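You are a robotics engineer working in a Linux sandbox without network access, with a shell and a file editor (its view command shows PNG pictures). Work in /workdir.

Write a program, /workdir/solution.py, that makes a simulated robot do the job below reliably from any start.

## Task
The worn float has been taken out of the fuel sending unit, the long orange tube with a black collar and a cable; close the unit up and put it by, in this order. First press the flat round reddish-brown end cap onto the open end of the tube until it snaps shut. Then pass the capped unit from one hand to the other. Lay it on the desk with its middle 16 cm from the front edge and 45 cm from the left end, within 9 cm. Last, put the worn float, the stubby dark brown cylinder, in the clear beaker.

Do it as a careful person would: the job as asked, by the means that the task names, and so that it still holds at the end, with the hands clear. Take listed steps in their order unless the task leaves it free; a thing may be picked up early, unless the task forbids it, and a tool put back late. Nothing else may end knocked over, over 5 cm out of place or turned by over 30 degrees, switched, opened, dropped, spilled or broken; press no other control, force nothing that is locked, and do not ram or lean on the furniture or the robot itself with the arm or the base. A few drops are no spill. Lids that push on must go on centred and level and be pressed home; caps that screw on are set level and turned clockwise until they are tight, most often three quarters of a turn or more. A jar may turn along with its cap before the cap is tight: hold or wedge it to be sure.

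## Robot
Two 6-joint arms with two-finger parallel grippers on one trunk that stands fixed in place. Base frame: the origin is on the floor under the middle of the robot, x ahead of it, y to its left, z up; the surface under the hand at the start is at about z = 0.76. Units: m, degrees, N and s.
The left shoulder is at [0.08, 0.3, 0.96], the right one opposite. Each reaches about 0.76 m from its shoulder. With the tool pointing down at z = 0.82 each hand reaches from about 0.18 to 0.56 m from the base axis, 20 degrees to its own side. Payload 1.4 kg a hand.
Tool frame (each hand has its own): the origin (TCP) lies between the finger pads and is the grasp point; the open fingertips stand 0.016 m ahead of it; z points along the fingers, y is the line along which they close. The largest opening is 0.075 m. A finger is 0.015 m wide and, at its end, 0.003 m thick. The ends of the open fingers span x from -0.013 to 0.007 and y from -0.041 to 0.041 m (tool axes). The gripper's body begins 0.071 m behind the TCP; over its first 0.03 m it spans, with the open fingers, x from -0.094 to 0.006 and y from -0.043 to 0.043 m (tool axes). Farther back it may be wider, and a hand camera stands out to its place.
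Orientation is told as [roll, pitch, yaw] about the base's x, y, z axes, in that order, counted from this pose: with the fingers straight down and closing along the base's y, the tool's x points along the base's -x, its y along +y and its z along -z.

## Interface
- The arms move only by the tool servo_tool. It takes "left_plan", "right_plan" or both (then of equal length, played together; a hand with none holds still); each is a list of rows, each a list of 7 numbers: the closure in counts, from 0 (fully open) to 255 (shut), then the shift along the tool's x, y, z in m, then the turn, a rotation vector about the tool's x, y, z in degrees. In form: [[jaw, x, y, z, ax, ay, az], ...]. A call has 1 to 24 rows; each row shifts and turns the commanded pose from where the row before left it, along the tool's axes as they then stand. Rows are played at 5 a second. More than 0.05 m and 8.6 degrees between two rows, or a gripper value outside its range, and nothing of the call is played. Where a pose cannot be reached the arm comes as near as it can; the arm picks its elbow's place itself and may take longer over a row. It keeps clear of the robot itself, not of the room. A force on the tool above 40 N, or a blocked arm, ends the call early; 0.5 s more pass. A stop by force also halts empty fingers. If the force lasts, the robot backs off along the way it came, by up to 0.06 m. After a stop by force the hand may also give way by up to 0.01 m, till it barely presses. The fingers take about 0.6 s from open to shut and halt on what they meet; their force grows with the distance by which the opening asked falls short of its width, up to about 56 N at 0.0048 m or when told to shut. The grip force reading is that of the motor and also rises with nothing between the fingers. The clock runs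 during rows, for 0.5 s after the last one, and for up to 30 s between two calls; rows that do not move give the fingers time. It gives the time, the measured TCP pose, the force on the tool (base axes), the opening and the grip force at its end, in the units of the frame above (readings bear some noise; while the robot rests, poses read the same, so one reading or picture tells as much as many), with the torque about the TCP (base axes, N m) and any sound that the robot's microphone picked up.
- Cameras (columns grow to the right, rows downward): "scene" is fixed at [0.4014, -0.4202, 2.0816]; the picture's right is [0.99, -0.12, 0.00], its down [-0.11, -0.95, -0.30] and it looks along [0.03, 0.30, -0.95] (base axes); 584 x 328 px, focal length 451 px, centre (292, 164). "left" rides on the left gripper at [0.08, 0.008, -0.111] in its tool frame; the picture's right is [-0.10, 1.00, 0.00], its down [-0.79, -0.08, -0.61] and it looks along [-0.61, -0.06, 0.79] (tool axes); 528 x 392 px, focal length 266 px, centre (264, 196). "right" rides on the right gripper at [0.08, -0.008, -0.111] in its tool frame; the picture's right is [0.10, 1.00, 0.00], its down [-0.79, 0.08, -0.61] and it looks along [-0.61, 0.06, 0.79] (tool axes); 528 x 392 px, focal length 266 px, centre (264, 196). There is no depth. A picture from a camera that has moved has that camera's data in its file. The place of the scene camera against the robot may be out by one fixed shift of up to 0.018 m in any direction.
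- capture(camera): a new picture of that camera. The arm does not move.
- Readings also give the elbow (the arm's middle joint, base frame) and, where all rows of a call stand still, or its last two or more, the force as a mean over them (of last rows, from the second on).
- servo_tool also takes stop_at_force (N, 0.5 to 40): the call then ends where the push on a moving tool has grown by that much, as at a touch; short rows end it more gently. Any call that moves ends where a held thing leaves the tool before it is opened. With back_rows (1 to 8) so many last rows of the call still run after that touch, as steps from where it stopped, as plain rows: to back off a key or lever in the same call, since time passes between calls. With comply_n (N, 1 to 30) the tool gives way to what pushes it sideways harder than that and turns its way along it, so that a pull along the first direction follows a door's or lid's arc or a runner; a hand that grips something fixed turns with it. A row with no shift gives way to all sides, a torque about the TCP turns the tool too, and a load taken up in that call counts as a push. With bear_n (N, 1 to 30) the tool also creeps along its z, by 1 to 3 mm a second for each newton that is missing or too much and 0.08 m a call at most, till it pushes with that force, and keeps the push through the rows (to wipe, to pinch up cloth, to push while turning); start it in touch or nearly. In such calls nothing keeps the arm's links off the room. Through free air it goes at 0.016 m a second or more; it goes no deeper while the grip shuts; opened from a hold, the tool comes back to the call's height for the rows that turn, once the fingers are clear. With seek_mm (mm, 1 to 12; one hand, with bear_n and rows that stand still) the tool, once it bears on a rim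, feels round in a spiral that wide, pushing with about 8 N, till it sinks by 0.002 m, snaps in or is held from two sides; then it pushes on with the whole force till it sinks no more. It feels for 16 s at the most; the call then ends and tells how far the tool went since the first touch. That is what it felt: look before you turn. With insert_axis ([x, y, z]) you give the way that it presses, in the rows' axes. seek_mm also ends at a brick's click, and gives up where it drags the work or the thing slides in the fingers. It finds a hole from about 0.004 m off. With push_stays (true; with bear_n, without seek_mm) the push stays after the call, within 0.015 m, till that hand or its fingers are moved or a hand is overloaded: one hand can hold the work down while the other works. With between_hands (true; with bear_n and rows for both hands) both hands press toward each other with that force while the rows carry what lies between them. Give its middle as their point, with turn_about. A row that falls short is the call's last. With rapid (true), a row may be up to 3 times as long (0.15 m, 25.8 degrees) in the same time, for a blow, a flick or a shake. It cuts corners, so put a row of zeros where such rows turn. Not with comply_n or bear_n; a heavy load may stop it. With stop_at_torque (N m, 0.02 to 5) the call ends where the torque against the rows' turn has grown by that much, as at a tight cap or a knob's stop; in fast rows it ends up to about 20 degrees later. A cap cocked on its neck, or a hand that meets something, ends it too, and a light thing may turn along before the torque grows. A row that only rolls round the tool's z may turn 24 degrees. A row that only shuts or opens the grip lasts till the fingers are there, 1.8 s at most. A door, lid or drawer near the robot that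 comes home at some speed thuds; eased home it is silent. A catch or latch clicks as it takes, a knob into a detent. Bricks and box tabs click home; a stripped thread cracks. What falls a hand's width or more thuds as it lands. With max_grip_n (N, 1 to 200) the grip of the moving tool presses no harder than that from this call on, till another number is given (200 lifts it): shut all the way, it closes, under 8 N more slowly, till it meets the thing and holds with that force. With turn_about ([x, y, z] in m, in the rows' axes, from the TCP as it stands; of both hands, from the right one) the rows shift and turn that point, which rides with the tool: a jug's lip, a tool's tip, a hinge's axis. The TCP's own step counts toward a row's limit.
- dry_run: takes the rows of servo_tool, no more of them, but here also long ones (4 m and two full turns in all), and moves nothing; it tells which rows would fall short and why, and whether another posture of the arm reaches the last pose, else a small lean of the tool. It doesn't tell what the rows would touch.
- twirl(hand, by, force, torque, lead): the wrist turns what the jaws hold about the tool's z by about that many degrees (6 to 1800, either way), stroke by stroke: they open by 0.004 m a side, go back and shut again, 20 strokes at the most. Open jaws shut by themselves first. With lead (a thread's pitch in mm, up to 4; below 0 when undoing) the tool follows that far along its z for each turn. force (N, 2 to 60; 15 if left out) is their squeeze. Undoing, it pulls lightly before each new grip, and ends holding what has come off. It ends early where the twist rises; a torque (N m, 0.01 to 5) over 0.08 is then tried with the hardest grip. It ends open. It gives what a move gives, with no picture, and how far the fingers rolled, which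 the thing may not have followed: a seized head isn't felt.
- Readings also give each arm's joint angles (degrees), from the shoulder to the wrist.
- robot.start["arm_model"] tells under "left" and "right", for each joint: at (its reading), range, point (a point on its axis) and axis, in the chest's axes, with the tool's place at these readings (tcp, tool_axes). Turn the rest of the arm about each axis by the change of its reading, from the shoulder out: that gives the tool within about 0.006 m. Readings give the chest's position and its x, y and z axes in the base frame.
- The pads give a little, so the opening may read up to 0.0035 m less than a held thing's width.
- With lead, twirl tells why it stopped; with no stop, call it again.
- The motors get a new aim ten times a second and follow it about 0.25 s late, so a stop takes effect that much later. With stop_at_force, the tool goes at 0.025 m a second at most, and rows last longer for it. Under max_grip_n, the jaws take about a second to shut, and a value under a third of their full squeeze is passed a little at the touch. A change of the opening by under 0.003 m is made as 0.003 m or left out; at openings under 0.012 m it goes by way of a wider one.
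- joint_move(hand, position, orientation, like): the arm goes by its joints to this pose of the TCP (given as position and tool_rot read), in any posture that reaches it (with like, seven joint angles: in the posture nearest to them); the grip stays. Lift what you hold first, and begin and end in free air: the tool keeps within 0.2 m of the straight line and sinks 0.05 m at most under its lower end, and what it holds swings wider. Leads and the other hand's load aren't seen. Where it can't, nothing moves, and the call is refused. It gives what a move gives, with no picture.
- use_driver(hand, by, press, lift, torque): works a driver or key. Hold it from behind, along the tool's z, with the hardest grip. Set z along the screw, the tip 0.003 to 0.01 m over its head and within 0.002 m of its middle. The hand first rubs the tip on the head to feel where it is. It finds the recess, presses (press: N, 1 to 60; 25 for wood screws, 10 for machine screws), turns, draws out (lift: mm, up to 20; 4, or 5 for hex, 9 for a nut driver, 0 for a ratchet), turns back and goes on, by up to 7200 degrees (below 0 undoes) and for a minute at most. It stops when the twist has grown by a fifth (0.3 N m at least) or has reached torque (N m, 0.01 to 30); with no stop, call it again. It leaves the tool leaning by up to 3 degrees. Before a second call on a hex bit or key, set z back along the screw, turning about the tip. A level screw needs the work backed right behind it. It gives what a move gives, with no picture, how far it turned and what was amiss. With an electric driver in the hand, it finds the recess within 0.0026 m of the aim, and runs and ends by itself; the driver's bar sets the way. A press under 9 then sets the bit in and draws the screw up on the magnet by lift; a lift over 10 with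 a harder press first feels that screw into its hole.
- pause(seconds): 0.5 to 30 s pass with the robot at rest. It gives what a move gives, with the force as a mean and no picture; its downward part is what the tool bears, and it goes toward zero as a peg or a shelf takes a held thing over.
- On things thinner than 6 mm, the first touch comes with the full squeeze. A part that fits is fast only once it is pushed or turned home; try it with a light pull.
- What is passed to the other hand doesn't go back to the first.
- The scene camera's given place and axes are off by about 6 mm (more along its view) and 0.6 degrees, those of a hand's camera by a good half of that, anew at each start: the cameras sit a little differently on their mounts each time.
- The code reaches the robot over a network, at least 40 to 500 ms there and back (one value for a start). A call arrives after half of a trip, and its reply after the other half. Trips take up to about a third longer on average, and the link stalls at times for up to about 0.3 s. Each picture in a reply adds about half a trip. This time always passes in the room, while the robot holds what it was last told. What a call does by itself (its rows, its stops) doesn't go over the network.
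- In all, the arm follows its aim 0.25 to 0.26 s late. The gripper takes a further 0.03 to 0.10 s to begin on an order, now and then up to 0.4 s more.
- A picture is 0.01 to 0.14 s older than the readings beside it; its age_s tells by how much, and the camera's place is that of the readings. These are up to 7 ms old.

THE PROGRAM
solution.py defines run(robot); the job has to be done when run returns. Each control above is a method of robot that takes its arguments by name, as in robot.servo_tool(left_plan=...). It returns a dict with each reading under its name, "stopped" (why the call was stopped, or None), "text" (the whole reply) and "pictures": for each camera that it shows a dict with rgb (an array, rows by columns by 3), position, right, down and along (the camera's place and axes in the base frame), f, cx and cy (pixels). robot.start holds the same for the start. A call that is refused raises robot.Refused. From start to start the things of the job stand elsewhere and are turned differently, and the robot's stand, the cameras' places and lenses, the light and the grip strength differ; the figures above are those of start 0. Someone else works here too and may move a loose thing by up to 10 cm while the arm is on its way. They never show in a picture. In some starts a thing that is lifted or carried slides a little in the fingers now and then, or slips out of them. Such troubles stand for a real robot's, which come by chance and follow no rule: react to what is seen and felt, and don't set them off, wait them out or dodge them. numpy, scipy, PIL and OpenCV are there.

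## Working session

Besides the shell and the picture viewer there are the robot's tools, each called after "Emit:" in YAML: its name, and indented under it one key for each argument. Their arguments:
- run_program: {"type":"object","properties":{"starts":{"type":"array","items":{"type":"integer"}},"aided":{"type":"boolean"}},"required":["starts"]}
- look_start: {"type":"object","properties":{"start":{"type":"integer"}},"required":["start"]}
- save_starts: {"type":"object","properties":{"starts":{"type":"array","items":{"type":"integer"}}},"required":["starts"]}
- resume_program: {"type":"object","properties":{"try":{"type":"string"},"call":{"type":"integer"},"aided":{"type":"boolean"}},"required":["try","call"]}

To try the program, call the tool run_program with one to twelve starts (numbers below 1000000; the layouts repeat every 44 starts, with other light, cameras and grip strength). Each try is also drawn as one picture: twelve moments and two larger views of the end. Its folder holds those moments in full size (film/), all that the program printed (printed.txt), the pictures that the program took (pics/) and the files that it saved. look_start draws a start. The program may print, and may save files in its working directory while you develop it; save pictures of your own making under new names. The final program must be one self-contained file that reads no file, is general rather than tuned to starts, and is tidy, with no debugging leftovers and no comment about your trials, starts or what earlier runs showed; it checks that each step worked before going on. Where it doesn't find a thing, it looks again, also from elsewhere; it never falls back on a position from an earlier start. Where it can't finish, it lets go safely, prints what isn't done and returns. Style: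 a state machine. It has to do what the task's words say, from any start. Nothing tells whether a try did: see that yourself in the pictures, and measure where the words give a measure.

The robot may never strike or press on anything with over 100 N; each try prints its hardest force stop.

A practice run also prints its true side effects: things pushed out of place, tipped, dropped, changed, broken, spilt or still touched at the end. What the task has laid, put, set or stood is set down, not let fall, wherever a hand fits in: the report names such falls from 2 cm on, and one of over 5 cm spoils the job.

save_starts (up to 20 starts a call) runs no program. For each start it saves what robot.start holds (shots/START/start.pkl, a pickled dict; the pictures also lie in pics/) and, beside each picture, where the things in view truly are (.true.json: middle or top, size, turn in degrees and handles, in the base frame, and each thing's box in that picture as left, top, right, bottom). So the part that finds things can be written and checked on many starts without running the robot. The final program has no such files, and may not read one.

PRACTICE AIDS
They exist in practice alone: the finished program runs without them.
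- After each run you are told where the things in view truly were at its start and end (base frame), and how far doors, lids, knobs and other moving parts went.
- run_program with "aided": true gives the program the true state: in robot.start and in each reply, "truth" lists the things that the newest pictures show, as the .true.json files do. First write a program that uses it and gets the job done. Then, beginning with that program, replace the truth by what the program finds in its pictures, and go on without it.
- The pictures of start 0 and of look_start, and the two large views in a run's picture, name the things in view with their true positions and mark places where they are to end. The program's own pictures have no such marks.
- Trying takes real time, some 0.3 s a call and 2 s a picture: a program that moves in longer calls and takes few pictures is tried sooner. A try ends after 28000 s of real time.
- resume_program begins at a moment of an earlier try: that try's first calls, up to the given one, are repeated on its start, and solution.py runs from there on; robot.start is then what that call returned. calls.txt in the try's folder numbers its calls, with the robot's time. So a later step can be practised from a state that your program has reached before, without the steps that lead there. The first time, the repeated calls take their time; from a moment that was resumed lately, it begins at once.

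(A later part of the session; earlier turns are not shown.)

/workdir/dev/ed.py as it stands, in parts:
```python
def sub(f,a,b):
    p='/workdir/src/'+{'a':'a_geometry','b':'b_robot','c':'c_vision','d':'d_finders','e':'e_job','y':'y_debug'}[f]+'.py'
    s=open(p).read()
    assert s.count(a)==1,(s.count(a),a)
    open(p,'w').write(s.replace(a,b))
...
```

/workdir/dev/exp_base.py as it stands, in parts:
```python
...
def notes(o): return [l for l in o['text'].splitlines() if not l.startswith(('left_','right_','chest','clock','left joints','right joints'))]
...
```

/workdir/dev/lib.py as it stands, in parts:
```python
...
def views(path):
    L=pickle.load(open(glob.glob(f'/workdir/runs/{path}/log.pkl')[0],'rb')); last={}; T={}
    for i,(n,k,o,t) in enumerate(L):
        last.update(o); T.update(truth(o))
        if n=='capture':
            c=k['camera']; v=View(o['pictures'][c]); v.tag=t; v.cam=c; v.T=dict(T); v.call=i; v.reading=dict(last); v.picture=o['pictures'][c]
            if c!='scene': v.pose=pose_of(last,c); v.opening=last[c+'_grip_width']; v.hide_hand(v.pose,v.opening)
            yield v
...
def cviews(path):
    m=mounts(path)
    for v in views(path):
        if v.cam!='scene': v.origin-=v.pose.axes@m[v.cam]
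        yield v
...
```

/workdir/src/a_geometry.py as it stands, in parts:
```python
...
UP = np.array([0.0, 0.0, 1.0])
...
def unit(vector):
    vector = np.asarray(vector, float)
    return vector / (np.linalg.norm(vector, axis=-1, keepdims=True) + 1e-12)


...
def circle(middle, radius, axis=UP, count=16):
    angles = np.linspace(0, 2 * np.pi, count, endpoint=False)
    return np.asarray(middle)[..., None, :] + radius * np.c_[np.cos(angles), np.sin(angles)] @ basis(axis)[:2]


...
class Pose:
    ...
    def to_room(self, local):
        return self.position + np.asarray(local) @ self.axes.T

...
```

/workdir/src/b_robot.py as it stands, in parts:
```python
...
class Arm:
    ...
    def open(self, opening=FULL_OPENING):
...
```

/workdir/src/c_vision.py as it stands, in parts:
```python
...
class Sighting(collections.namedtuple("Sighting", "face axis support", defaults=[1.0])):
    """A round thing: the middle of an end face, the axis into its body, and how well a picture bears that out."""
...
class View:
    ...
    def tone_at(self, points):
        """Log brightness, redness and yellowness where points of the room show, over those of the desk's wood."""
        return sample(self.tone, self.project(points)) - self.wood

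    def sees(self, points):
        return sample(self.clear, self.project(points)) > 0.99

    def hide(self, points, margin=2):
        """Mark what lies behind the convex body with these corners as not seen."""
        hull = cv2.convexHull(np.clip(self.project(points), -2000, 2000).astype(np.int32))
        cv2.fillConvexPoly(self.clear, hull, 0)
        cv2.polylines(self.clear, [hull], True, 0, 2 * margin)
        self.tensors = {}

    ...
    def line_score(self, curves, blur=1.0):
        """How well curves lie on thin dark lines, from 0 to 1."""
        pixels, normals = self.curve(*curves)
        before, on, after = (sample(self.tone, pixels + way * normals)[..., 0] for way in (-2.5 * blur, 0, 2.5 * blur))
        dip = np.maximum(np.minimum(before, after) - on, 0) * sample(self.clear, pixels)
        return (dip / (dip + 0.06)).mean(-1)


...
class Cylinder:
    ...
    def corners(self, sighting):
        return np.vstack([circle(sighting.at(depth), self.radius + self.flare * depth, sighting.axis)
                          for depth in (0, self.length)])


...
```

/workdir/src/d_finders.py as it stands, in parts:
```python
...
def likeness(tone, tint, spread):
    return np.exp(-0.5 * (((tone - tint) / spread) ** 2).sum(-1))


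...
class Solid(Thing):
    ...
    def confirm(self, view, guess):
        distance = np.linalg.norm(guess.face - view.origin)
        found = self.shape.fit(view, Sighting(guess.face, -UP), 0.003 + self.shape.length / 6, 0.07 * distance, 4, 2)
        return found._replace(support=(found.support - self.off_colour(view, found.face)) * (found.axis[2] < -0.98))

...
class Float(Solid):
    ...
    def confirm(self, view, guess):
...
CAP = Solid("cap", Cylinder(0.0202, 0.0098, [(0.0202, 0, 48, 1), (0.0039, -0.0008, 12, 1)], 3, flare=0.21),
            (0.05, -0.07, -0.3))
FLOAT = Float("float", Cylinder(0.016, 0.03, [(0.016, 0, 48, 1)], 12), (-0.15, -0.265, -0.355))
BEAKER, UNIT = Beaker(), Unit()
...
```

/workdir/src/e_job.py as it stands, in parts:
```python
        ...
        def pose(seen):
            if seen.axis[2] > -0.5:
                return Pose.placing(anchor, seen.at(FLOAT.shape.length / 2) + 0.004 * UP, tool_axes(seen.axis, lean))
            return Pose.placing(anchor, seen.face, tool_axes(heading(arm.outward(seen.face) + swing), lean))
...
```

```bash
cd /workdir && cat src/c_vision.py; grep -n -i "beaker" runs/047_start213/notes.txt | head -30; ls runs/047_start213 runs/047_start213/pics | head -80
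```

```text
# ---------------------------------------------------------------- pictures

RANDOM = np.random.default_rng(0)


class Sighting(collections.namedtuple("Sighting", "face axis support", defaults=[1.0])):
    """A round thing: the middle of an end face, the axis into its body, and how well a picture bears that out."""

    def in_tool(self, pose):
        return Sighting(pose.to_tool(self.face), self.axis @ pose.axes, self.support)

    def in_room(self, pose):
        return Sighting(pose.to_room(self.face), pose.axes @ self.axis, self.support)

    def at(self, depth):
        return self.face + np.multiply.outer(depth, self.axis)


def sample(image, pixels):
    """Bilinear samples of an image at pixels of any array shape."""
    flat = pixels.reshape(-1, 2).astype(np.float32) - 0.5
    count = len(flat)
    flat = np.concatenate([flat, np.zeros((-count % 1024, 2), np.float32)]).reshape(-1, 1024, 2)
    values = cv2.remap(image, flat, None, cv2.INTER_LINEAR, borderMode=cv2.BORDER_REPLICATE)
    return values.reshape((-1,) + image.shape[2:])[:count].reshape(pixels.shape[:-1] + image.shape[2:])


class View:
    """A picture with its camera. `clear` is 1 where nothing known stands in the way."""

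    def __init__(self, picture):
        self.rgb = np.asarray(picture["rgb"], np.float32)
        self.origin = np.array(picture["position"], float)
        self.axes = np.column_stack([picture["right"], picture["down"], picture["along"]])
        self.focal = float(picture["f"])
        self.centre = np.array([picture["cx"], picture["cy"]], float)
        self.clear = np.zeros(self.rgb.shape[:2], np.float32)
        self.clear[3:-3, 3:-3] = 1
        red, green, blue = np.log(cv2.GaussianBlur(self.rgb, (0, 0), 0.7) + 8).transpose(2, 0, 1)
        self.tone = np.dstack([(red + green + blue) / 3, red - green, green - blue])
        woody = (np.abs(self.tone[..., 1:] - [0.47, 0.55]) < [0.17, 0.25]).all(-1)
        self.wood = np.median(self.tone[woody], 0) if woody.any() else np.array([4.3, 0.47, 0.55])
        self.tensors = {}

    def project(self, points):
        local = (points - self.origin) @ self.axes
        return self.centre + self.focal * local[..., :2] / np.maximum(local[..., 2:], 1e-3)

    def tone_at(self, points):
        """Log brightness, redness and yellowness where points of the room show, over those of the desk's wood."""
        return sample(self.tone, self.project(points)) - self.wood

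    def sees(self, points):
        return sample(self.clear, self.project(points)) > 0.99

    def hide(self, points, margin=2):
        """Mark what lies behind the convex body with these corners as not seen."""
        hull = cv2.convexHull(np.clip(self.project(points), -2000, 2000).astype(np.int32))
        cv2.fillConvexPoly(self.clear, hull, 0)
        cv2.polylines(self.clear, [hull], True, 0, 2 * margin)
        self.tensors = {}

    def hide_hand(self, pose, opening):
        for side in (1, -1):
            self.hide(pose.to_room(finger_points(opening, side)), 1)
        self.hide(pose.to_room(list(itertools.product((-0.094, 0.006), (-0.06, 0.06), (-0.06, -0.1)))))

    def curve(self, points, tangents):
        """Pixels and their normals for points on a curve in the room."""
        pixels = self.project(points)
        along = unit(self.project(points + 1e-4 * tangents) - pixels)
        return pixels, along[..., ::-1] * [1, -1]

    def edge_score(self, curves, blur=1.0):
        """How well curves lie on edges of their own direction, from 0 to 1."""
        if blur not in self.tensors:
            smooth = cv2.GaussianBlur(self.tone * np.float32([1, 2, 1.5]), (0, 0), blur)
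            gx, gy = (cv2.Sobel(smooth, -1, *order, scale=np.hypot(blur, 1) / 8) for order in ((1, 0), (0, 1)))
            self.tensors[blur] = np.dstack([(gx * gx).sum(2), (gx * gy).sum(2), (gy * gy).sum(2), self.clear])
        pixels, normals = self.curve(*curves)
        xx, xy, yy, clear = np.moveaxis(sample(self.tensors[blur], pixels), -1, 0)
        nx, ny = normals[..., 0], normals[..., 1]
        square = np.maximum(xx * nx * nx + 2 * xy * nx * ny + yy * ny * ny, 0)
        edge = np.maximum(np.sqrt(square) - np.sqrt(np.maximum(xx + yy - square, 0)), 0)
        return (clear * edge / (edge + 0.06) + 0.15 * (1 - clear)).mean(-1)

    def line_score(self, curves, blur=1.0):
        """How well curves lie on thin dark lines, from 0 to 1."""
        pixels, normals = self.curve(*curves)
        before, on, after = (sample(self.tone, pixels + way * normals)[..., 0] for way in (-2.5 * blur, 0, 2.5 * blur))
        dip = np.maximum(np.minimum(before, after) - on, 0) * sample(self.clear, pixels)
        return (dip / (dip + 0.06)).mean(-1)


def search(score, spread, count):
    """The parameters, within about `spread` of zero, that maximise score(parameters, blur)."""
    spread = np.asarray(spread, float)

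    def merit(trials, blur):
        flat = trials.reshape(-1, len(spread))
        values = np.concatenate([score(flat[i:i + 300] * spread, blur) for i in range(0, len(flat), 300)])
        return values.reshape(trials.shape[:-1]) - 0.003 * (trials ** 2).sum(-1)

    seeds = RANDOM.normal(size=(count, len(spread)))
    seeds[0] = 0
    values = merit(seeds, 1.5)
    for stage, share in enumerate((1, 0.7, 0.5, 0.35, 0.25, 0.15, 0.1, 0.06, 0.03, 0.03)):
        keep = int(share * count / 120) + 1
        moves = RANDOM.normal(size=(keep, (count // 10 + 40) // keep, len(spread)))
        moves *= 0.3 * 0.85 ** stage * np.exp(RANDOM.uniform(-1.8, 0.8, moves.shape))
        moves[:, 0] = 0
        trials = seeds[np.argsort(-values)[:keep], None] + moves
        values = merit(trials, 1.5 if stage < 3 else 1.0)
        seeds, values = trials[np.arange(keep), values.argmax(1)], values.max(1)
    return seeds[values.argmax()] * spread


def refine(view, curves_of, guess, spread):
    """Pull a model onto the nearest edges. Gives its parameters and the share of its outline that lies on one."""
    params, spread = np.array(guess, float), np.asarray(spread, float)
    offsets = np.arange(-4, 4.01, 0.25)
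    nudges = np.diag(spread * 1e-3)
    for reach in (2.0, 1.5, 1.2, 1.0):
        pixels, normals = view.curve(*curves_of(params))
        sideways = normals[:, None, None, ::-1] * [1, -1] * np.array([-1.0, 0, 1])[:, None]
        profile = sample(view.rgb, pixels[:, None, None] + offsets[:, None, None] * normals[:, None, None] + sideways)
        slope = ndimage.gaussian_filter1d(profile.mean(2), 2.6, axis=1, order=1, mode="nearest") * 4
        slope = np.linalg.norm(slope - 0.5 * slope.mean(-1, keepdims=True), axis=-1)
        before, here, after = slope[:, :-2], slope[:, 1:-1], slope[:, 2:]
        merit = here * (here >= before) * (here > after) * np.exp(-0.5 * (offsets[1:-1] / reach) ** 2)
        pick = (np.arange(len(pixels)), merit.argmax(1))
        gap = offsets[1:-1][pick[1]] + 0.125 * np.clip(
            (after - before)[pick] / np.maximum((2 * here - before - after)[pick], 1e-6), -1, 1)
        clear = sample(view.clear, pixels) > 0.99
        trust = clear * (merit[pick] > 0) * here[pick] ** 2 / (here[pick] ** 2 + 3.0 ** 2)
        jacobian = ((view.project(curves_of(params + nudges)[0]) - pixels) * normals).sum(-1).T * 1e3
        step = np.zeros(len(params))
        for _ in range(5):
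            miss = gap - jacobian @ step
            weight = trust / (1 + (miss / (0.6 * reach)) ** 2) ** 2
            step = np.linalg.solve(jacobian.T * weight @ jacobian + 0.5 * np.eye(len(params)),
                                   jacobian.T @ (weight * gap) - 0.5 * params / spread)
        params += step * spread
    return params, ((np.abs(miss) < 0.8) & (trust > 0.25)).sum() / max(clear.sum(), 0.3 * len(clear))


class Cylinder:
    """Outline of a cylinder. Each of its `rings` is (radius, depth, number of points, share that shows)."""

    def __init__(self, radius, length, rings, side_points, flare=0.0, far_end=True):
        self.radius, self.length, self.flare = radius, length, flare
        self.rings, self.side_points, self.far_end = rings, side_points, far_end

    def outline(self, eye, face, axis):
        """Points and tangents of the edges that show from `eye`."""
        face, axis = face[..., None, :], axis[..., None, :]
        depth = ((eye - face) * axis).sum(-1, keepdims=True)
        offset = eye - face - axis * depth
        distance = np.linalg.norm(offset, axis=-1, keepdims=True) + 1e-9
        near = offset / distance
        side = np.cross(axis, near)
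        limb = np.arccos(np.clip((self.radius + self.flare * depth) / distance, -0.999, 0.999))
        parts = []

        def arc(middle, radius, angles):
            cos, sin = np.cos(angles), np.sin(angles)
            parts.append((middle + radius * (cos * near + sin * side), cos * side - sin * near))

        for radius, sunk, count, share in self.rings:
            arc(face + sunk * axis, radius, share * np.linspace(-np.pi, np.pi, count, endpoint=False)[:, None])
        steps = (np.arange(self.side_points)[:, None] + 0.5) / self.side_points * self.length
        for sign in (1, -1):
            outward = np.cos(limb) * near + sign * np.sin(limb) * side
            line = face + self.radius * outward + steps * (axis + self.flare * outward)
            parts.append((line, np.broadcast_to(axis + self.flare * outward, line.shape)))
        if self.far_end:
            arc(face + self.length * axis, self.radius + self.flare * self.length,
                limb * np.linspace(-0.97, 0.97, 30)[:, None])
        return tuple(np.concatenate(part, -2) for part in zip(*parts))

    def fit(self, view, guess, shift, depth, lean, tries=3, pivot=0.0):
        """Find it within about `shift` across the view and `depth` along it of a guess, and leaning from that by
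        about `lean` degrees round the point that lies `pivot` behind its face."""
        face, axis, _ = guess
        ways = basis(unit(guess.at(pivot) - view.origin))
        spread = np.r_[shift, shift, depth, np.radians([lean, lean])]

        def placed(params):
            leaning = unit(axis + params[..., 3:] @ basis(axis)[:2])
            return guess.at(pivot) + params[..., :3] @ ways - pivot * leaning, leaning

        def curves_of(params):
            return self.outline(view.origin, *placed(params))

        def score(params, blur):
            return view.edge_score(curves_of(params), blur) + self.colour_score(view, *placed(params))

        def shown(params):
            return view.sees(curves_of(params)[0]).mean() + 1e-6

        best = Sighting(face, axis, 0.0)
        for _ in range(tries):
            params, support = refine(view, curves_of, search(score, spread, 6000), spread)
            support *= min(shown(params) / shown(0 * params) / 0.85, 1)
            best = max(best, Sighting(*placed(params), support), key=lambda found: found.support)
            if best.support > 0.8:
                break
        return best

    def colour_score(self, view, face, axis):
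        return 0

    def corners(self, sighting):
        return np.vstack([circle(sighting.at(depth), self.radius + self.flare * depth, sighting.axis)
                          for depth in (0, self.length)])


def measure_mount(view, pose, opening):
    """By how much a hand's camera is off its given place, told from where it sees the fingertips."""
    edges = (((0.006, 0.0028, -0.001), (0.006, 0.0078, -0.026), 16), ((0.006, 0.0008, 0), (0.006, 0.0016, 0), 3),
             ((0.005, 0, 0), (-0.006, 0, 0), 6), ((-0.006, 0, 0), (-0.03, 0, -0.027), 14))
    points, tangents = [], []
    for side, (first, last, count) in itertools.product((1, -1), edges):
        line = pose.to_room((np.linspace(first, last, count) + [0, opening / 2, FINGERTIP_Z]) * [1, side, 1])
        points += list(line)
        tangents += [unit(line[-1] - line[0])] * count

    def curves_of(shift):
        return np.array(points) + shift[..., None, :] @ pose.axes.T, np.array(tangents)

    spread = [0.003] * 3
    shift = search(lambda trials, blur: view.edge_score(curves_of(trials), blur), spread, 2000)
    return refine(view, curves_of, shift, spread)


7:[7] scan beaker <[ 526. -280.2 854. ] [-0. -0. -1.] 1.44>
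9:[7] STATE place_beaker
17:[23] scan beaker <[ 526. -280.2 854. ] [-0. -0. -1.] 1.36>
66:[108] scan beaker <[ 526. -280.2 854. ] [-0. -0. -1.] 1.44>
74:[122] close beaker None None
75:[126] close beaker None None
76:[128] close beaker None None
77:[132] close beaker None None
78:[134] close beaker None None
79:[138] close beaker None None
80:[140] close beaker None None
81:[144] close beaker None None
82:[146] close beaker None None
83:[150] close beaker None None
84:[152] close beaker None None
85:[156] close beaker None None
86:[156] SETBACK the beaker is nowhere within the right hand's reach
98:[195] close beaker None None
99:[197] close beaker None None
100:[201] close beaker None None
101:[205] SETBACK the beaker is nowhere within the left hand's reach
104:[218] close beaker None None
105:[220] close beaker None None
106:[224] close beaker None None
107:[228] SETBACK the beaker is nowhere within the left hand's reach
119:[263] close beaker None None
120:[265] close beaker None None
121:[269] close beaker None None
122:[271] close beaker None None
123:[275] close beaker None None
runs/047_start213:
calls.txt
film
film.png
fits.pkl
log.pkl
notes.txt
pics
printed.txt
solution.py

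runs/047_start213/pics:
000_left.json
000_left.png
000_right.json
000_right.png
000_scene.json
000_scene.png
001_left.json
001_left.png
002_right.json
002_right.png
006_scene.json
006_scene.png
008_scene.json
008_scene.png
012_right.json
012_right.png
014_right.json
014_right.png
016_right.json
016_right.png
025_right.json
025_right.png
028_scene.json
028_scene.png
032_left.json
032_left.png
035_left.json
035_left.png
038_left.json
038_left.png
047_left.json
047_left.png
055_right.json
055_right.png
057_right.json
057_right.png
064_right.json
064_right.png
069_right.json
069_right.png
072_right.json
072_right.png
078_right.json
078_right.png
082_right.json
082_right.png
089_right.json
089_right.png
094_right.json
094_right.png
097_left.json
097_left.png
103_left.json
103_left.png
106_right.json
106_right.png
108_right.json
108_right.png
119_right.json
119_right.png
132_scene.json
132_scene.png
135_right.json
135_right.png
137_right.json
137_right.png
140_right.json
140_right.png
```

```bash
cd /workdir && cat dev/common.py; cat dev/show.py; cat > dev/bk.py <<'E'
exec(open('/workdir/dev/lib.py').read())
import sys
ims=[]
for v in cviews('047_start213'):
    if v.call in (122,126,132,195):
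        ims.append(v.rgb.astype(np.uint8))
im=np.vstack([np.hstack(ims[:2]),np.hstack(ims[2:])])
cv2.imwrite('v/m.png',cv2.resize(im[...,::-1],None,fx=1.3,fy=1.3))
E
python3 dev/bk.py
```

```text
import pickle,time,glob,json
np.set_printoptions(precision=1,suppress=True,linewidth=200)
def caps(run,cam=None):
    L=pickle.load(open(glob.glob(f'/workdir/runs/{run:03d}_*/log.pkl')[0],'rb')); last={}; out=[]
    for n,k,o in L:
        last.update(o)
        if n=='capture' and cam in(None,k['camera']): out.append((o['pictures'][k['camera']],dict(last)))
    return out
def draw(v,curves,box=(180,0,350,220),k=3,gamma=0.6):
    im=cv2.resize(((v.rgb[box[1]:box[3],box[0]:box[2],::-1]/255)**gamma*255).astype(np.uint8),None,fx=k,fy=k,interpolation=cv2.INTER_CUBIC)
    for P,col in zip(curves,[(0,255,0),(255,255,0),(255,0,255),(0,255,255),(255,255,255)]*9):
        for p in (v.project(np.array(P).reshape(-1,3))-box[:2])*k:
            if np.abs(p).max()<1e5: cv2.circle(im,(int(p[0]),int(p[1])),1,col,-1)
    return im
def sheet(tiles,cols,name='m'):
    h=max(t.shape[0] for t in tiles);w=max(t.shape[1] for t in tiles)
    W=np.zeros((h*((len(tiles)+cols-1)//cols),w*cols,3),np.uint8)
    for i,t in enumerate(tiles): W[i//cols*h:i//cols*h+t.shape[0],i%cols*w:i%cols*w+t.shape[1]]=t
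    cv2.imwrite(f'/workdir/v/{name}.png',W)
import sys,pickle,glob,cv2,numpy as np,os
# show.py cols x0 y0 x1 y1 k run:call,call ...
cols,x0,y0,x1,y1=map(int,sys.argv[1:6]); k=float(sys.argv[6]); T=[]
for spec in sys.argv[7:]:
    run,calls=spec.split(':'); d=glob.glob(f'/workdir/runs/{run}')[0]; L=pickle.load(open(d+'/log.pkl','rb'))
    F=pickle.load(open(d+'/fits.pkl','rb')) if os.path.exists(d+'/fits.pkl') else []
    for c in map(int,calls.split(',')):
        while L[c][0]!='capture': c-=1
        rgb=L[c][2]['pictures'][L[c][1]['camera']]['rgb'][y0:y1,x0:x1,::-1]/255
        im=cv2.resize((np.clip(rgb/np.percentile(rgb,97),0,1)**0.65*235).astype(np.uint8),None,fx=k,fy=k,interpolation=cv2.INTER_CUBIC if k>1 else cv2.INTER_AREA)
        for f in F:
            if f[0]==c:
                for p in (f[2][::2]-[x0,y0])*k:
                    if np.abs(p).max()<1e4: cv2.circle(im,(int(p[0]),int(p[1])),1,{'CAP':(0,255,0),'FLOAT':(0,255,255),'MOUTH':(255,255,0),'TUBE':(255,255,0)}[f[1]],-1)
        cv2.putText(im,f'{run}:{c}',(2,12),0,0.4,(0,255,0)); T.append(im)
h=max(t.shape[0] for t in T);w=max(t.shape[1] for t in T);W=np.zeros((h*((len(T)+cols-1)//cols),w*cols,3),np.uint8)
for i,t in enumerate(T): W[i//cols*h:i//cols*h+t.shape[0],i%cols*w:i%cols*w+t.shape[1]]=t
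cv2.imwrite('/workdir/v/m.png',W)
```

View /workdir/v/m.png

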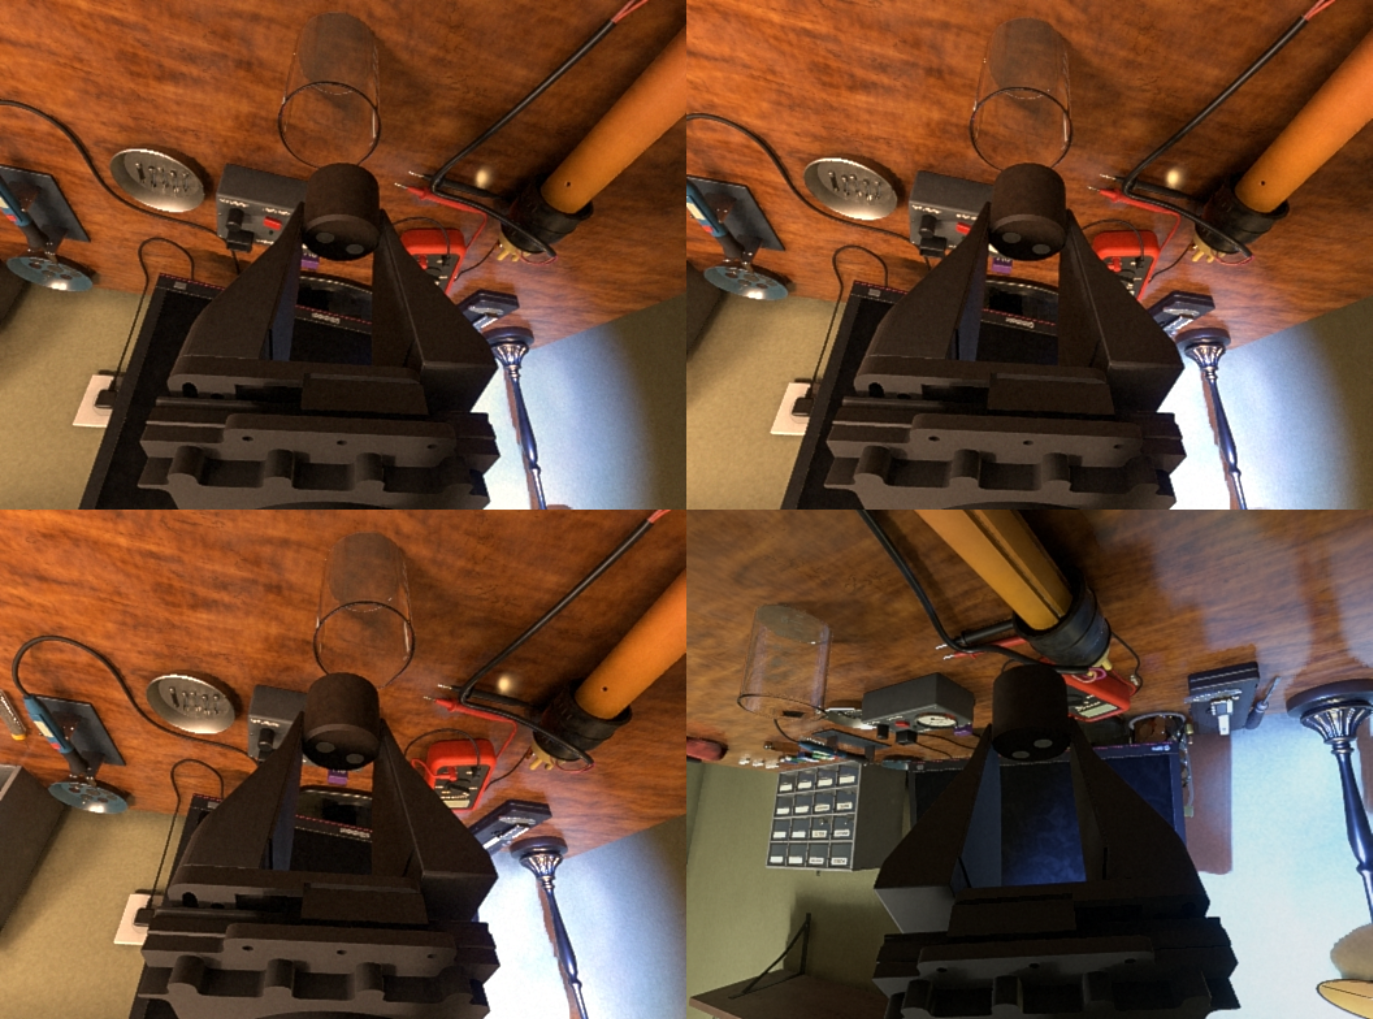

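```bash
cd /workdir && cat > dev/bk.py <<'E'
exec(open('/workdir/dev/lib.py').read())
import sys
for v in cviews('047_start213'):
    if v.call in (122,126,132,195):
        g=Sighting(np.array([.526,-.28,.854]),-UP)
        t=v.tone[...,1:].reshape(-1,2)
        w=(t[:,0]>0.25)&(t[:,1]>0.25)
        print(v.call,'wood',v.wood,'wide',np.median(v.tone.reshape(-1,3)[w],0), w.mean())
        # foot tone
        px={122:(257,30),126:(262,32),132:(282,36),195:(83,85)}[v.call]
        print(' foot',v.tone[px[1]-5:px[1]+5,px[0]-8:px[0]+8].mean((0,1)))
E
python3 dev/bk.py; ls runs | tr '\n' ' ' | tail -c 2500; du -sh runs
```

```text
122 wood [4.101 0.556 0.566] wide [4.094 0.628 0.719] 0.6073602736549165
 foot [4.206 0.464 0.464]
126 wood [4.221 0.563 0.58 ] wide [4.207 0.626 0.712] 0.6161728896103896
 foot [4.289 0.461 0.461]
132 wood [4.21  0.554 0.561] wide [4.216 0.626 0.706] 0.6265412414965986
 foot [4.272 0.474 0.455]
195 wood [4.298 0.414 0.54 ] wide [4.254 0.415 0.545] 0.2905409322820037
 foot [4.419 0.213 0.337]
004_start21 005_start0 006_start0 007_start0 008_start0 009_start0 010_start0 011_start0 012_start0 013_start0 014_start0 015_start0 016_start0 017_start0 018_start0 019_start0 020_start0 021_start1 021_start13 021_start17 021_start21 021_start29 021_start33 021_start37 021_start5 022_start0 023_start0 024_start1 024_start2 024_start3 024_start4 024_start5 024_start6 024_start7 024_start8 025_start21 026_start21 026_start4 026_start7 027_start10 027_start11 027_start12 027_start13 027_start14 027_start15 027_start16 027_start17 027_start18 027_start20 027_start21 027_start9 028_start11 028_start14 028_start17 028_start21 028_start7 028_start9 029_start11 029_start14 029_start17 029_start7 029_start9 030_start9 031_start11 031_start14 031_start17 031_start7 032_start11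 032_start14 032_start17 032_start7 032_start9 033_start65 034_start19 034_start65 035_start19 035_start65 036_start22 037_start23 037_start24 037_start25 037_start26 037_start27 037_start28 037_start29 037_start30 037_start31 037_start32 037_start33 037_start34 041_start33 042_start30 042_start35 042_start36 042_start37 042_start38 042_start39 042_start40 042_start41 042_start42 042_start43 043_start21 043_start36 043_start38 044_start1 044_start2 044_start3 044_start4 045_start1 045_start16 045_start2 045_start9 046_start2 046_start200 046_start201 046_start202 046_start203 046_start204 046_start205 046_start206 047_start207 047_start208 047_start209 047_start210 047_start211 047_start212 047_start213 047_start214 047_start215 047_start216 047_start217 047_start218 5.6G	runs
```

```bash
cd /workdir && cat > dev/wd.py <<'E'
exec(open('/workdir/dev/lib.py').read())
from multiprocessing import Pool
def shift(tone,n):
    t=tone[::3,::3].reshape(-1,3); wood=np.array([4.3,.47,.55])
    for _ in range(n):
        w=(np.abs(t-wood)[:,1:]<[.17,.25]).all(1)
        if w.any(): wood=np.median(t[w],0)
    return wood
def f(r):
    out=[]
    for v in views(r): out.append((r,v.call,v.cam,v.tag,v.wood,shift(v.tone,2),shift(v.tone,4)))
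    return out
R=[os.path.basename(p) for p in sorted(glob.glob('runs/037*')+glob.glob('runs/04[2-7]*')+glob.glob('runs/027*')+glob.glob('runs/024*'))]
with Pool(8) as p: A=p.map(f,R)
pickle.dump(A,open('/tmp/wd.pkl','wb'))
for a in A:
    s=a[0][0]
    for cam in('scene','left','right'):
        b=[x for x in a if x[2]==cam and x[3] in('survey','take_cap','take_unit','take_float','put_float','check_unit')]
        if b:
            o=np.array([x[4] for x in b]); n=np.array([x[6] for x in b])
            s+=f' | {cam[0]} {np.median(o,0)[1:].round(2)} {np.median(n,0)[1:].round(2)} {np.abs(n-o)[:,1:].max():.2f}'
    print(s)
E
nproc; python3 dev/wd.py | sed 's/  */ /g'
```

```text
2
024_start1 | s [0.45 0.51] [0.45 0.5 ] 0.01 | l [0.41 0.53] [0.4 0.51] 0.03 | r [0.47 0.56] [0.48 0.56] 0.00
024_start2 | s [0.43 0.51] [0.42 0.49] 0.02 | l [0.46 0.59] [0.47 0.6 ] 0.02 | r [0.48 0.61] [0.49 0.63] 0.04
024_start3 | s [0.48 0.53] [0.48 0.53] 0.01 | l [0.48 0.58] [0.49 0.6 ] 0.02 | r [0.46 0.62] [0.46 0.63] 0.05
024_start4 | s [0.42 0.56] [0.42 0.56] 0.00 | l [0.45 0.59] [0.46 0.6 ] 0.02 | r [0.42 0.61] [0.42 0.6 ] 0.15
024_start5 | s [0.42 0.48] [0.42 0.46] 0.02 | l [0.41 0.51] [0.4 0.49] 0.03 | r [0.42 0.5 ] [0.42 0.49] 0.01
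024_start6 | s [0.42 0.54] [0.41 0.54] 0.00 | l [0.4 0.56] [0.39 0.54] 0.02 | r [0.41 0.57] [0.41 0.56] 0.01
024_start7 | s [0.47 0.53] [0.47 0.53] 0.00 | l [0.41 0.58] [0.4 0.56] 0.02 | r [0.51 0.62] [0.52 0.65] 0.03
024_start8 | s [0.47 0.57] [0.48 0.57] 0.00 | l [0.48 0.59] [0.5 0.63] 0.05 | r [0.5 0.63] [0.51 0.66] 0.04
027_start10 | s [0.45 0.57] [0.45 0.58] 0.01 | l [0.41 0.59] [0.4 0.58] 0.02 | r [0.45 0.6 ] [0.46 0.61] 0.02
027_start11 | s [0.41 0.51] [0.39 0.46] 0.05 | l [0.42 0.58] [0.42 0.59] 0.02 | r [0.47 0.61] [0.48 0.62] 0.02
027_start12 | s [0.5 0.58] [0.5 0.59] 0.01 | l [0.44 0.58] [0.44 0.58] 0.02 | r [0.48 0.61] [0.49 0.64] 0.03
027_start13 | s [0.43 0.47] [0.42 0.45] 0.03 | l [0.45 0.58] [0.45 0.59] 0.02 | r [0.44 0.58] [0.44 0.59] 0.01
027_start14 | s [0.44 0.6 ] [0.45 0.61] 0.01 | l [0.45 0.62] [0.47 0.65] 0.04 | r [0.45 0.62] [0.46 0.63] 0.02
027_start15 | s [0.46 0.56] [0.46 0.56] 0.00 | l [0.45 0.59] [0.45 0.6 ] 0.03 | r [0.44 0.54] [0.43 0.54] 0.02
027_start16 | s [0.44 0.53] [0.44 0.52] 0.01 | l [0.43 0.57] [0.44 0.57] 0.02 | r [0.44 0.59] [0.44 0.6 ] 0.01
027_start17 | s [0.47 0.53] [0.47 0.52] 0.01 | l [0.45 0.58] [0.45 0.59] 0.03 | r [0.51 0.6 ] [0.51 0.62] 0.02
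027_start18 | s [0.47 0.58] [0.47 0.6 ] 0.01 | l [0.46 0.64] [0.48 0.68] 0.07 | r [0.49 0.64] [0.49 0.66] 0.03
027_start20 | s [0.5 0.6] [0.5 0.61] 0.01 | l [0.48 0.59] [0.49 0.62] 0.05 | r [0.5 0.62] [0.51 0.64] 0.03
027_start21 | s [0.44 0.53] [0.44 0.52] 0.00 | l [0.45 0.57] [0.45 0.57] 0.05 | r [0.42 0.54] [0.42 0.53] 0.16
027_start9 | s [0.46 0.59] [0.46 0.59] 0.01 | l [0.45 0.61] [0.46 0.64] 0.03 | r [0.49 0.63] [0.49 0.65] 0.03
037_start23 | s [0.46 0.56] [0.46 0.57] 0.01 | l [0.43 0.56] [0.43 0.56] 0.01 | r [0.5 0.56] [0.5 0.57] 0.01
037_start24 | s [0.43 0.52] [0.42 0.51] 0.01 | l [0.43 0.62] [0.44 0.64] 0.03 | r [0.47 0.61] [0.47 0.62] 0.04
037_start25 | s [0.44 0.57] [0.45 0.58] 0.01 | l [0.4 0.59] [0.4 0.59] 0.02 | r [0.46 0.61] [0.47 0.62] 0.02
037_start26 | s [0.45 0.54] [0.45 0.54] 0.00 | l [0.44 0.58] [0.44 0.59] 0.02 | r [0.47 0.59] [0.47 0.59] 0.04
037_start27 | s [0.45 0.48] [0.44 0.46] 0.02 | l [0.46 0.58] [0.46 0.59] 0.02 | r [0.51 0.61] [0.52 0.64] 0.03
037_start28 | s [0.45 0.54] [0.45 0.54] 0.00 | l [0.47 0.63] [0.47 0.65] 0.05 | r [0.49 0.63] [0.5 0.67] 0.06
037_start29 | s [0.48 0.59] [0.49 0.61] 0.02 | l [0.49 0.59] [0.49 0.61] 0.04 | r [0.51 0.62] [0.52 0.65] 0.04
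037_start30 | s [0.44 0.54] [0.44 0.54] 0.00 | l [0.44 0.58] [0.45 0.59] 0.01 | r [0.49 0.6 ] [0.49 0.61] 0.03
037_start31 | s [0.39 0.48] [0.38 0.46] 0.02 | l [0.42 0.57] [0.42 0.57] 0.01 | r [0.39 0.53] [0.38 0.51] 0.08
037_start32 | s [0.46 0.54] [0.46 0.54] 0.00 | l [0.44 0.54] [0.44 0.54] 0.01 | r [0.46 0.56] [0.46 0.56] 0.01
037_start33 | s [0.41 0.54] [0.41 0.54] 0.00 | l [0.42 0.52] [0.41 0.49] 0.03 | r [0.47 0.59] [0.47 0.6 ] 0.01
037_start34 | s [0.45 0.54] [0.45 0.54] 0.00 | l [0.42 0.54] [0.41 0.52] 0.02 | r [0.46 0.6 ] [0.46 0.61] 0.02
042_start30 | s [0.44 0.54] [0.44 0.54] 0.00 | l [0.44 0.58] [0.45 0.59] 0.01 | r [0.49 0.6 ] [0.5 0.61] 0.03
042_start35 | s [0.45 0.54] [0.45 0.54] 0.00 | l [0.43 0.55] [0.43 0.55] 0.01 | r [0.49 0.56] [0.49 0.56] 0.02
042_start36 | s [0.42 0.54] [0.42 0.54] 0.01 | l [0.4 0.54] [0.4 0.52] 0.04 | r [0.49 0.63] [0.5 0.65] 0.03
042_start37 | s [0.45 0.54] [0.44 0.54] 0.02 | l [0.46 0.61] [0.47 0.63] 0.03 | r [0.51 0.62] [0.52 0.64] 0.03
042_start38 | s [0.41 0.51] [0.41 0.5 ] 0.01 | l [0.44 0.56] [0.44 0.56] 0.06 | r [0.54 0.63] [0.55 0.66] 0.03
042_start39 | s [0.5 0.59] [0.5 0.61] 0.02 | l [0.44 0.59] [0.45 0.6 ] 0.02 | r [0.54 0.61] [0.55 0.64] 0.07
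042_start40 | s [0.46 0.59] [0.46 0.59] 0.01 | l [0.43 0.61] [0.43 0.63] 0.03 | r [0.43 0.59] [0.43 0.6 ] 0.01
042_start41 | s [0.51 0.61] [0.52 0.63] 0.03 | l [0.41 0.6 ] [0.41 0.61] 0.02 | r [0.47 0.6 ] [0.48 0.62] 0.02
042_start42 | s [0.42 0.55] [0.42 0.55] 0.00 | l [0.41 0.57] [0.41 0.57] 0.01 | r [0.48 0.6 ] [0.48 0.61] 0.02
042_start43 | s [0.41 0.57] [0.41 0.57] 0.00 | l [0.42 0.59] [0.42 0.61] 0.02 | r [0.4 0.56] [0.39 0.55] 0.03
043_start21 | s [0.44 0.53] [0.44 0.52] 0.00 | l [0.45 0.57] [0.45 0.58] 0.05 | r [0.43 0.55] [0.42 0.54] 0.16
043_start36 | s [0.42 0.54] [0.42 0.54] 0.01 | l [0.4 0.55] [0.4 0.54] 0.01 | r [0.49 0.59] [0.49 0.6 ] 0.02
043_start38 | s [0.41 0.5 ] [0.41 0.49] 0.01 | l [0.44 0.59] [0.44 0.6 ] 0.01 | r [0.51 0.55] [0.52 0.56] 0.04
044_start1 | s [0.45 0.51] [0.45 0.51] 0.01 | l [0.41 0.5 ] [0.4 0.47] 0.11 | r [0.47 0.53] [0.47 0.53] 0.02
044_start2 | s [0.43 0.51] [0.42 0.49] 0.02 | l [0.46 0.56] [0.46 0.56] 0.06 | r [0.49 0.6 ] [0.49 0.62] 0.03
044_start3 | s [0.48 0.54] [0.48 0.53] 0.01 | l [0.48 0.6 ] [0.49 0.62] 0.03 | r [0.45 0.6 ] [0.46 0.61] 0.01
044_start4 | s [0.42 0.57] [0.42 0.57] 0.00 | l [0.45 0.56] [0.45 0.57] 0.04 | r [0.42 0.61] [0.43 0.62] 0.09
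045_start1 | s [0.45 0.51] [0.45 0.51] 0.01 | l [0.41 0.54] [0.41 0.52] 0.02 | r [0.47 0.55] [0.47 0.56] 0.01
045_start16 | s [0.44 0.53] [0.44 0.52] 0.01 | l [0.43 0.58] [0.44 0.58] 0.02 | r [0.44 0.59] [0.44 0.6 ] 0.02
045_start2 | s [0.43 0.52] [0.42 0.5 ] 0.02 | l [0.46 0.59] [0.47 0.6 ] 0.03 | r [0.48 0.61] [0.48 0.62] 0.02
045_start9 | s [0.46 0.58] [0.46 0.59] 0.01 | l [0.45 0.62] [0.46 0.64] 0.03 | r [0.48 0.61] [0.49 0.63] 0.04
046_start2 | s [0.43 0.51] [0.42 0.49] 0.02 | l [0.46 0.59] [0.47 0.61] 0.03 | r [0.48 0.6 ] [0.49 0.61] 0.02
046_start200 | s [0.45 0.56] [0.46 0.56] 0.00 | l [0.43 0.63] [0.43 0.65] 0.03 | r [0.44 0.61] [0.44 0.61] 0.02
046_start201 | s [0.45 0.59] [0.46 0.6 ] 0.01 | l [0.44 0.61] [0.45 0.62] 0.02 | r [0.43 0.61] [0.44 0.62] 0.02
046_start202 | s [0.49 0.6 ] [0.5 0.6] 0.01 | l [0.42 0.56] [0.42 0.56] 0.01 | r [0.47 0.59] [0.48 0.59] 0.01
046_start203 | s [0.46 0.6 ] [0.46 0.62] 0.02 | l [0.46 0.59] [0.47 0.61] 0.02 | r [0.47 0.58] [0.47 0.58] 0.01
046_start204 | s [0.43 0.52] [0.43 0.5 ] 0.02 | l [0.47 0.57] [0.47 0.58] 0.02 | r [0.44 0.52] [0.44 0.51] 0.10
046_start205 | s [0.45 0.56] [0.45 0.56] 0.00 | l [0.45 0.58] [0.45 0.59] 0.02 | r [0.46 0.58] [0.47 0.58] 0.01
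046_start206 | s [0.46 0.54] [0.45 0.54] 0.00 | l [0.43 0.57] [0.44 0.57] 0.01 | r [0.46 0.58] [0.46 0.58] 0.01
047_start207 | s [0.43 0.55] [0.43 0.55] 0.00 | l [0.48 0.62] [0.49 0.66] 0.05 | r [0.51 0.65] [0.52 0.68] 0.05
047_start208 | s [0.46 0.59] [0.46 0.59] 0.01 | l [0.43 0.57] [0.43 0.57] 0.02 | r [0.46 0.59] [0.47 0.6 ] 0.01
047_start209 | s [0.49 0.58] [0.49 0.58] 0.01 | l [0.46 0.64] [0.47 0.69] 0.06 | r [0.45 0.64] [0.46 0.67] 0.11
047_start210 | s [0.43 0.56] [0.43 0.56] 0.00 | l [0.44 0.59] [0.44 0.61] 0.03 | r [0.41 0.58] [0.41 0.58] 0.01
047_start211 | s [0.39 0.49] [0.39 0.48] 0.01 | l [0.4 0.51] [0.39 0.48] 0.04 | r [0.46 0.53] [0.45 0.52] 0.04
047_start212 | s [0.39 0.53] [0.38 0.52] 0.01 | l [0.4 0.58] [0.4 0.58] 0.01 | r [0.47 0.62] [0.48 0.63] 0.02
047_start213 | s [0.49 0.6 ] [0.49 0.62] 0.02 | l [0.42 0.59] [0.42 0.61] 0.06 | r [0.56 0.61] [0.64 0.75] 0.28
047_start214 | s [0.46 0.58] [0.47 0.6 ] 0.02 | l [0.45 0.6 ] [0.46 0.62] 0.02 | r [0.46 0.6 ] [0.46 0.61] 0.07
047_start215 | s [0.47 0.58] [0.47 0.58] 0.01 | l [0.48 0.62] [0.5 0.65] 0.04 | r [0.47 0.59] [0.48 0.6 ] 0.08
047_start216 | s [0.39 0.49] [0.38 0.47] 0.02 | l [0.42 0.54] [0.42 0.52] 0.02 | r [0.43 0.51] [0.42 0.5 ] 0.02
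047_start217 | s [0.39 0.52] [0.39 0.51] 0.01 | l [0.4 0.55] [0.4 0.52] 0.02 | r [0.51 0.58] [0.52 0.59] 0.01
047_start218 | s [0.47 0.56] [0.47 0.57] 0.00 | l [0.44 0.58] [0.44 0.59] 0.02 | r [0.45 0.53] [0.45 0.53] 0.02
```

```bash
cd /workdir && cat > dev/wd2.py <<'E'
exec(open('/workdir/dev/lib.py').read())
A=pickle.load(open('/tmp/wd.pkl','rb'))
B=[x for a in A for x in a if np.abs(x[6]-x[4])[1:].max()>0.075 and x[0]!='047_start213']
print(len(B),sum(map(len,A)))
import collections
print(collections.Counter((x[2],x[3]) for x in B))
for x in B[::3][:25]: print(x[:4],x[4].round(2),x[5].round(2),x[6].round(2))
E
python3 dev/wd2.py
```

```text
267 3475
Counter({('right', 'press_cap'): 96, ('right', 'line_up_cap'): 74, ('right', 'centre_cap'): 43, ('right', 'check_cap'): 30, ('right', 'take_float'): 11, ('left', 'take_float'): 6, ('right', 'take_cap'): 5, ('right', 'survey'): 2})
('024_start1', 40, 'right', 'press_cap') [3.13 0.34 0.34] [3.1  0.29 0.28] [3.13 0.26 0.26]
('024_start3', 36, 'right', 'press_cap') [3.39 0.46 0.45] [3.28 0.34 0.34] [3.23 0.23 0.3 ]
('024_start3', 49, 'right', 'press_cap') [3.11 0.4  0.41] [3.01 0.3  0.33] [3.02 0.25 0.3 ]
('024_start4', 9, 'right', 'take_cap') [3.89 0.4  0.54] [3.92 0.39 0.5 ] [3.91 0.37 0.46]
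('024_start4', 47, 'right', 'press_cap') [3.1  0.43 0.42] [2.97 0.3  0.34] [2.9  0.25 0.3 ]
('024_start4', 62, 'right', 'press_cap') [3.13 0.39 0.43] [2.98 0.28 0.32] [2.97 0.23 0.3 ]
('024_start4', 141, 'right', 'take_float') [4.11 0.42 0.58] [4.07 0.4  0.52] [3.98 0.29 0.43]
('024_start4', 192, 'right', 'take_float') [4.13 0.42 0.57] [4.07 0.38 0.52] [3.99 0.29 0.42]
('024_start5', 47, 'right', 'press_cap') [3.37 0.56 0.55] [3.39 0.6  0.59] [3.42 0.61 0.63]
('024_start6', 48, 'right', 'press_cap') [3.15 0.5  0.45] [3.15 0.52 0.49] [3.2  0.57 0.62]
('027_start10', 47, 'right', 'line_up_cap') [3.13 0.41 0.4 ] [3.03 0.31 0.33] [3.03 0.25 0.29]
('027_start10', 71, 'right', 'press_cap') [3.2  0.36 0.4 ] [3.11 0.28 0.32] [3.16 0.23 0.29]
('027_start11', 70, 'right', 'line_up_cap') [3.06 0.32 0.36] [2.99 0.28 0.31] [3.04 0.24 0.3 ]
('027_start12', 45, 'right', 'line_up_cap') [3.02 0.36 0.38] [3.01 0.31 0.33] [3.03 0.28 0.31]
('027_start13', 48, 'right', 'line_up_cap') [2.98 0.41 0.37] [2.89 0.32 0.29] [2.88 0.27 0.26]
('027_start14', 42, 'right', 'line_up_cap') [3.04 0.37 0.39] [3.01 0.28 0.35] [3.02 0.24 0.32]
('027_start14', 73, 'right', 'press_cap') [2.93 0.38 0.38] [2.92 0.33 0.35] [2.92 0.28 0.33]
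('027_start14', 85, 'right', 'press_cap') [3.04 0.37 0.4 ] [3.02 0.31 0.36] [3.02 0.28 0.34]
('027_start15', 42, 'right', 'line_up_cap') [3.06 0.4  0.4 ] [3.06 0.3  0.32] [3.06 0.24 0.28]
('027_start15', 66, 'right', 'press_cap') [2.98 0.39 0.37] [2.82 0.33 0.29] [2.81 0.29 0.26]
('027_start16', 54, 'right', 'press_cap') [2.92 0.38 0.34] [2.79 0.33 0.27] [2.78 0.32 0.25]
('027_start18', 44, 'right', 'line_up_cap') [3.08 0.35 0.41] [3.07 0.29 0.37] [3.1  0.27 0.35]
('027_start9', 138, 'right', 'press_cap') [3.   0.39 0.4 ] [3.01 0.35 0.34] [3.02 0.34 0.32]
('037_start25', 48, 'right', 'line_up_cap') [3.1  0.35 0.38] [3.02 0.28 0.34] [3.05 0.25 0.32]
('037_start25', 68, 'right', 'press_cap') [3.07 0.35 0.39] [2.97 0.29 0.33] [2.99 0.24 0.31]
```

```bash
cd /workdir && cat dev/ed.py && cat > /tmp/e.py <<'E'
exec(open('/workdir/dev/ed.py').read())
sub('c','''        woody = (np.abs(self.tone[..., 1:] - [0.47, 0.55]) < [0.17, 0.25]).all(-1)
        self.wood = np.median(self.tone[woody], 0) if woody.any() else np.array([4.3, 0.47, 0.55])
''','''        self.wood = wood_tone(self.tone[::2, ::2])
''')
sub('c','''class View:
''','''def wood_tone(tone):
    """The tone of the desk's wood in a picture; some cameras make its colour much stronger than others."""
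    wood = np.array([4.3, 0.47, 0.55])
    for _ in range(4):
        woody = (np.abs(tone[..., 1:] - np.maximum(wood[1:], [0.46, 0.54])) < [0.17, 0.25]).all(-1)
        wood = np.median(tone[woody], 0) if woody.any() else wood
    return wood


class View:
''')
E
python3 /tmp/e.py; cat > dev/bk.py <<'E'
exec(open('/workdir/dev/lib.py').read())
import re,sys
from multiprocessing import Pool
def parts(view,s):
    ring=circle(np.zeros(3),1,count=64); spokes=unit(np.cross(s.axis,ring)); B=BEAKER
    ft=view.tone_at(s.face+B.foot_depth*s.axis+.85*B.foot_radius*spokes[::4])
    rim=view.line_score((s.face+B.radius*spokes,np.cross(s.axis,spokes)),1.0)/max(view.sees(circle(s.face,B.radius)).mean()+.1,.65)
    return rim,.3*likeness(ft,B.tint,(.3,.08,.13)).mean(),np.median(ft,0)
def f(r):
    N=open(f'/workdir/runs/{r}/notes.txt').read(); out=[]
    C={}
    for m in re.finditer(r'\[(\d+)\] close (beaker|cap|float) <\[ ?([^\]]*)\] \[ ?([^\]]*)\] ([\d.]+)>',N):
        C[int(m[1])]=(m[2],Sighting(np.array(m[3].split(),float)/1e3,np.array(m[4].split(),float),float(m[5])))
    if r=='047_start213':
        for c in (122,126,132): C[c]=('beaker',Sighting(np.array([.526,-.28,.854]),-UP,0))
    for v in cviews(r):
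        if v.call in C:
            n,s=C[v.call]
            if n=='beaker':
                if v.tag=='put_float': v.hide(v.pose.to_room(FLOAT.shape.corners(Sighting(np.array([0,0,.006]),unit(np.array([.36,0,.93]))))))
                g=BEAKER.confirm(v,s); out.append((r,v.call,n,s.support,g.support,np.linalg.norm(g.face-s.face),*parts(v,g)))
            else:
                T=CAP if n=='cap' else FLOAT
                out.append((r,v.call,n,s.support,0,0,0,0,np.median(v.tone_at(circle(s.face,.65*T.shape.radius)),0)))
    return out
R=[os.path.basename(p) for p in sorted(glob.glob('runs/037*')+glob.glob('runs/04[2-7]*'))]
with Pool(2) as p: A=sum(p.map(f,R),[])
pickle.dump(A,open('/tmp/bk.pkl','wb'))
q=[0,1,5,25,50,75,95,99,100]
for n in('beaker','cap','float'):
    B=[a for a in A if a[2]==n]; print(n,len(B)); print(np.percentile([b[8] for b in B],q,axis=0).T)
B=[a for a in A if a[2]=='beaker']
print(np.percentile([b[3:8] for b in B],q,axis=0).T)
for b in B:
    if b[4]<.6 or b[7]<.2 or b[0]=='047_start213': print(b[:2],np.array(b[3:8]),b[8])
E
time python3 dev/bk.py
```

```text
def sub(f,a,b):
    p='/workdir/src/'+{'a':'a_geometry','b':'b_robot','c':'c_vision','d':'d_finders','e':'e_job','y':'y_debug'}[f]+'.py'
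    s=open(p).read()
    assert s.count(a)==1,(s.count(a),a)
    open(p,'w').write(s.replace(a,b))
def span(f,a,z,b):
    p='/workdir/src/'+{'a':'a_geometry','b':'b_robot','c':'c_vision','d':'d_finders','e':'e_job','y':'y_debug'}[f]+'.py'
    s=open(p).read()
    assert s.count(a)==1,(s.count(a),a)
    i=s.index(a); j=s.index(z,i) if z else len(s)
    open(p,'w').write(s[:i]+b+s[j:])
beaker 142
[[-0.178 -0.165 -0.124 -0.081 -0.059 -0.039 -0.01   0.004  0.015]
 [-0.183 -0.182 -0.178 -0.167 -0.159 -0.149 -0.136 -0.129 -0.126]
 [-0.313 -0.308 -0.295 -0.28  -0.269 -0.256 -0.241 -0.225 -0.216]]
cap 180
[[-0.964 -0.335 -0.115  0.103  0.152  0.168  0.191  0.205  0.245]
 [-0.17  -0.162 -0.128 -0.082 -0.065 -0.055 -0.021  0.008  0.015]
 [-0.519 -0.501 -0.455 -0.391 -0.357 -0.331 -0.209 -0.17  -0.147]]
float 337
[[-1.314 -0.866 -0.406 -0.233 -0.166 -0.126 -0.102 -0.04   0.058]
 [-0.294 -0.279 -0.267 -0.255 -0.246 -0.236 -0.225 -0.194 -0.138]
 [-0.409 -0.375 -0.357 -0.323 -0.308 -0.296 -0.266 -0.213 -0.144]]
[[0.    0.    0.721 0.82  0.88  0.93  1.    1.036 1.05 ]
 [0.657 0.668 0.722 0.809 0.888 0.929 1.005 1.069 1.132]
 [0.    0.    0.    0.    0.    0.001 0.004 0.007 0.013]
 [0.407 0.442 0.489 0.558 0.643 0.692 0.758 0.817 0.872]
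 [0.198 0.202 0.209 0.233 0.246 0.259 0.267 0.272 0.279]]
('037_start32', 122) [0.93  0.753 0.001 0.556 0.198] [-0.057 -0.179 -0.266]
('047_start213', 122) [0.    1.005 0.006 0.759 0.246] [-0.042 -0.136 -0.266]
('047_start213', 126) [0.    0.97  0.005 0.729 0.241] [-0.073 -0.147 -0.249]
('047_start213', 132) [0.    0.913 0.005 0.676 0.238] [-0.094 -0.149 -0.265]
real	0m29.463s
user	0m54.109s
sys	0m1.948s
```

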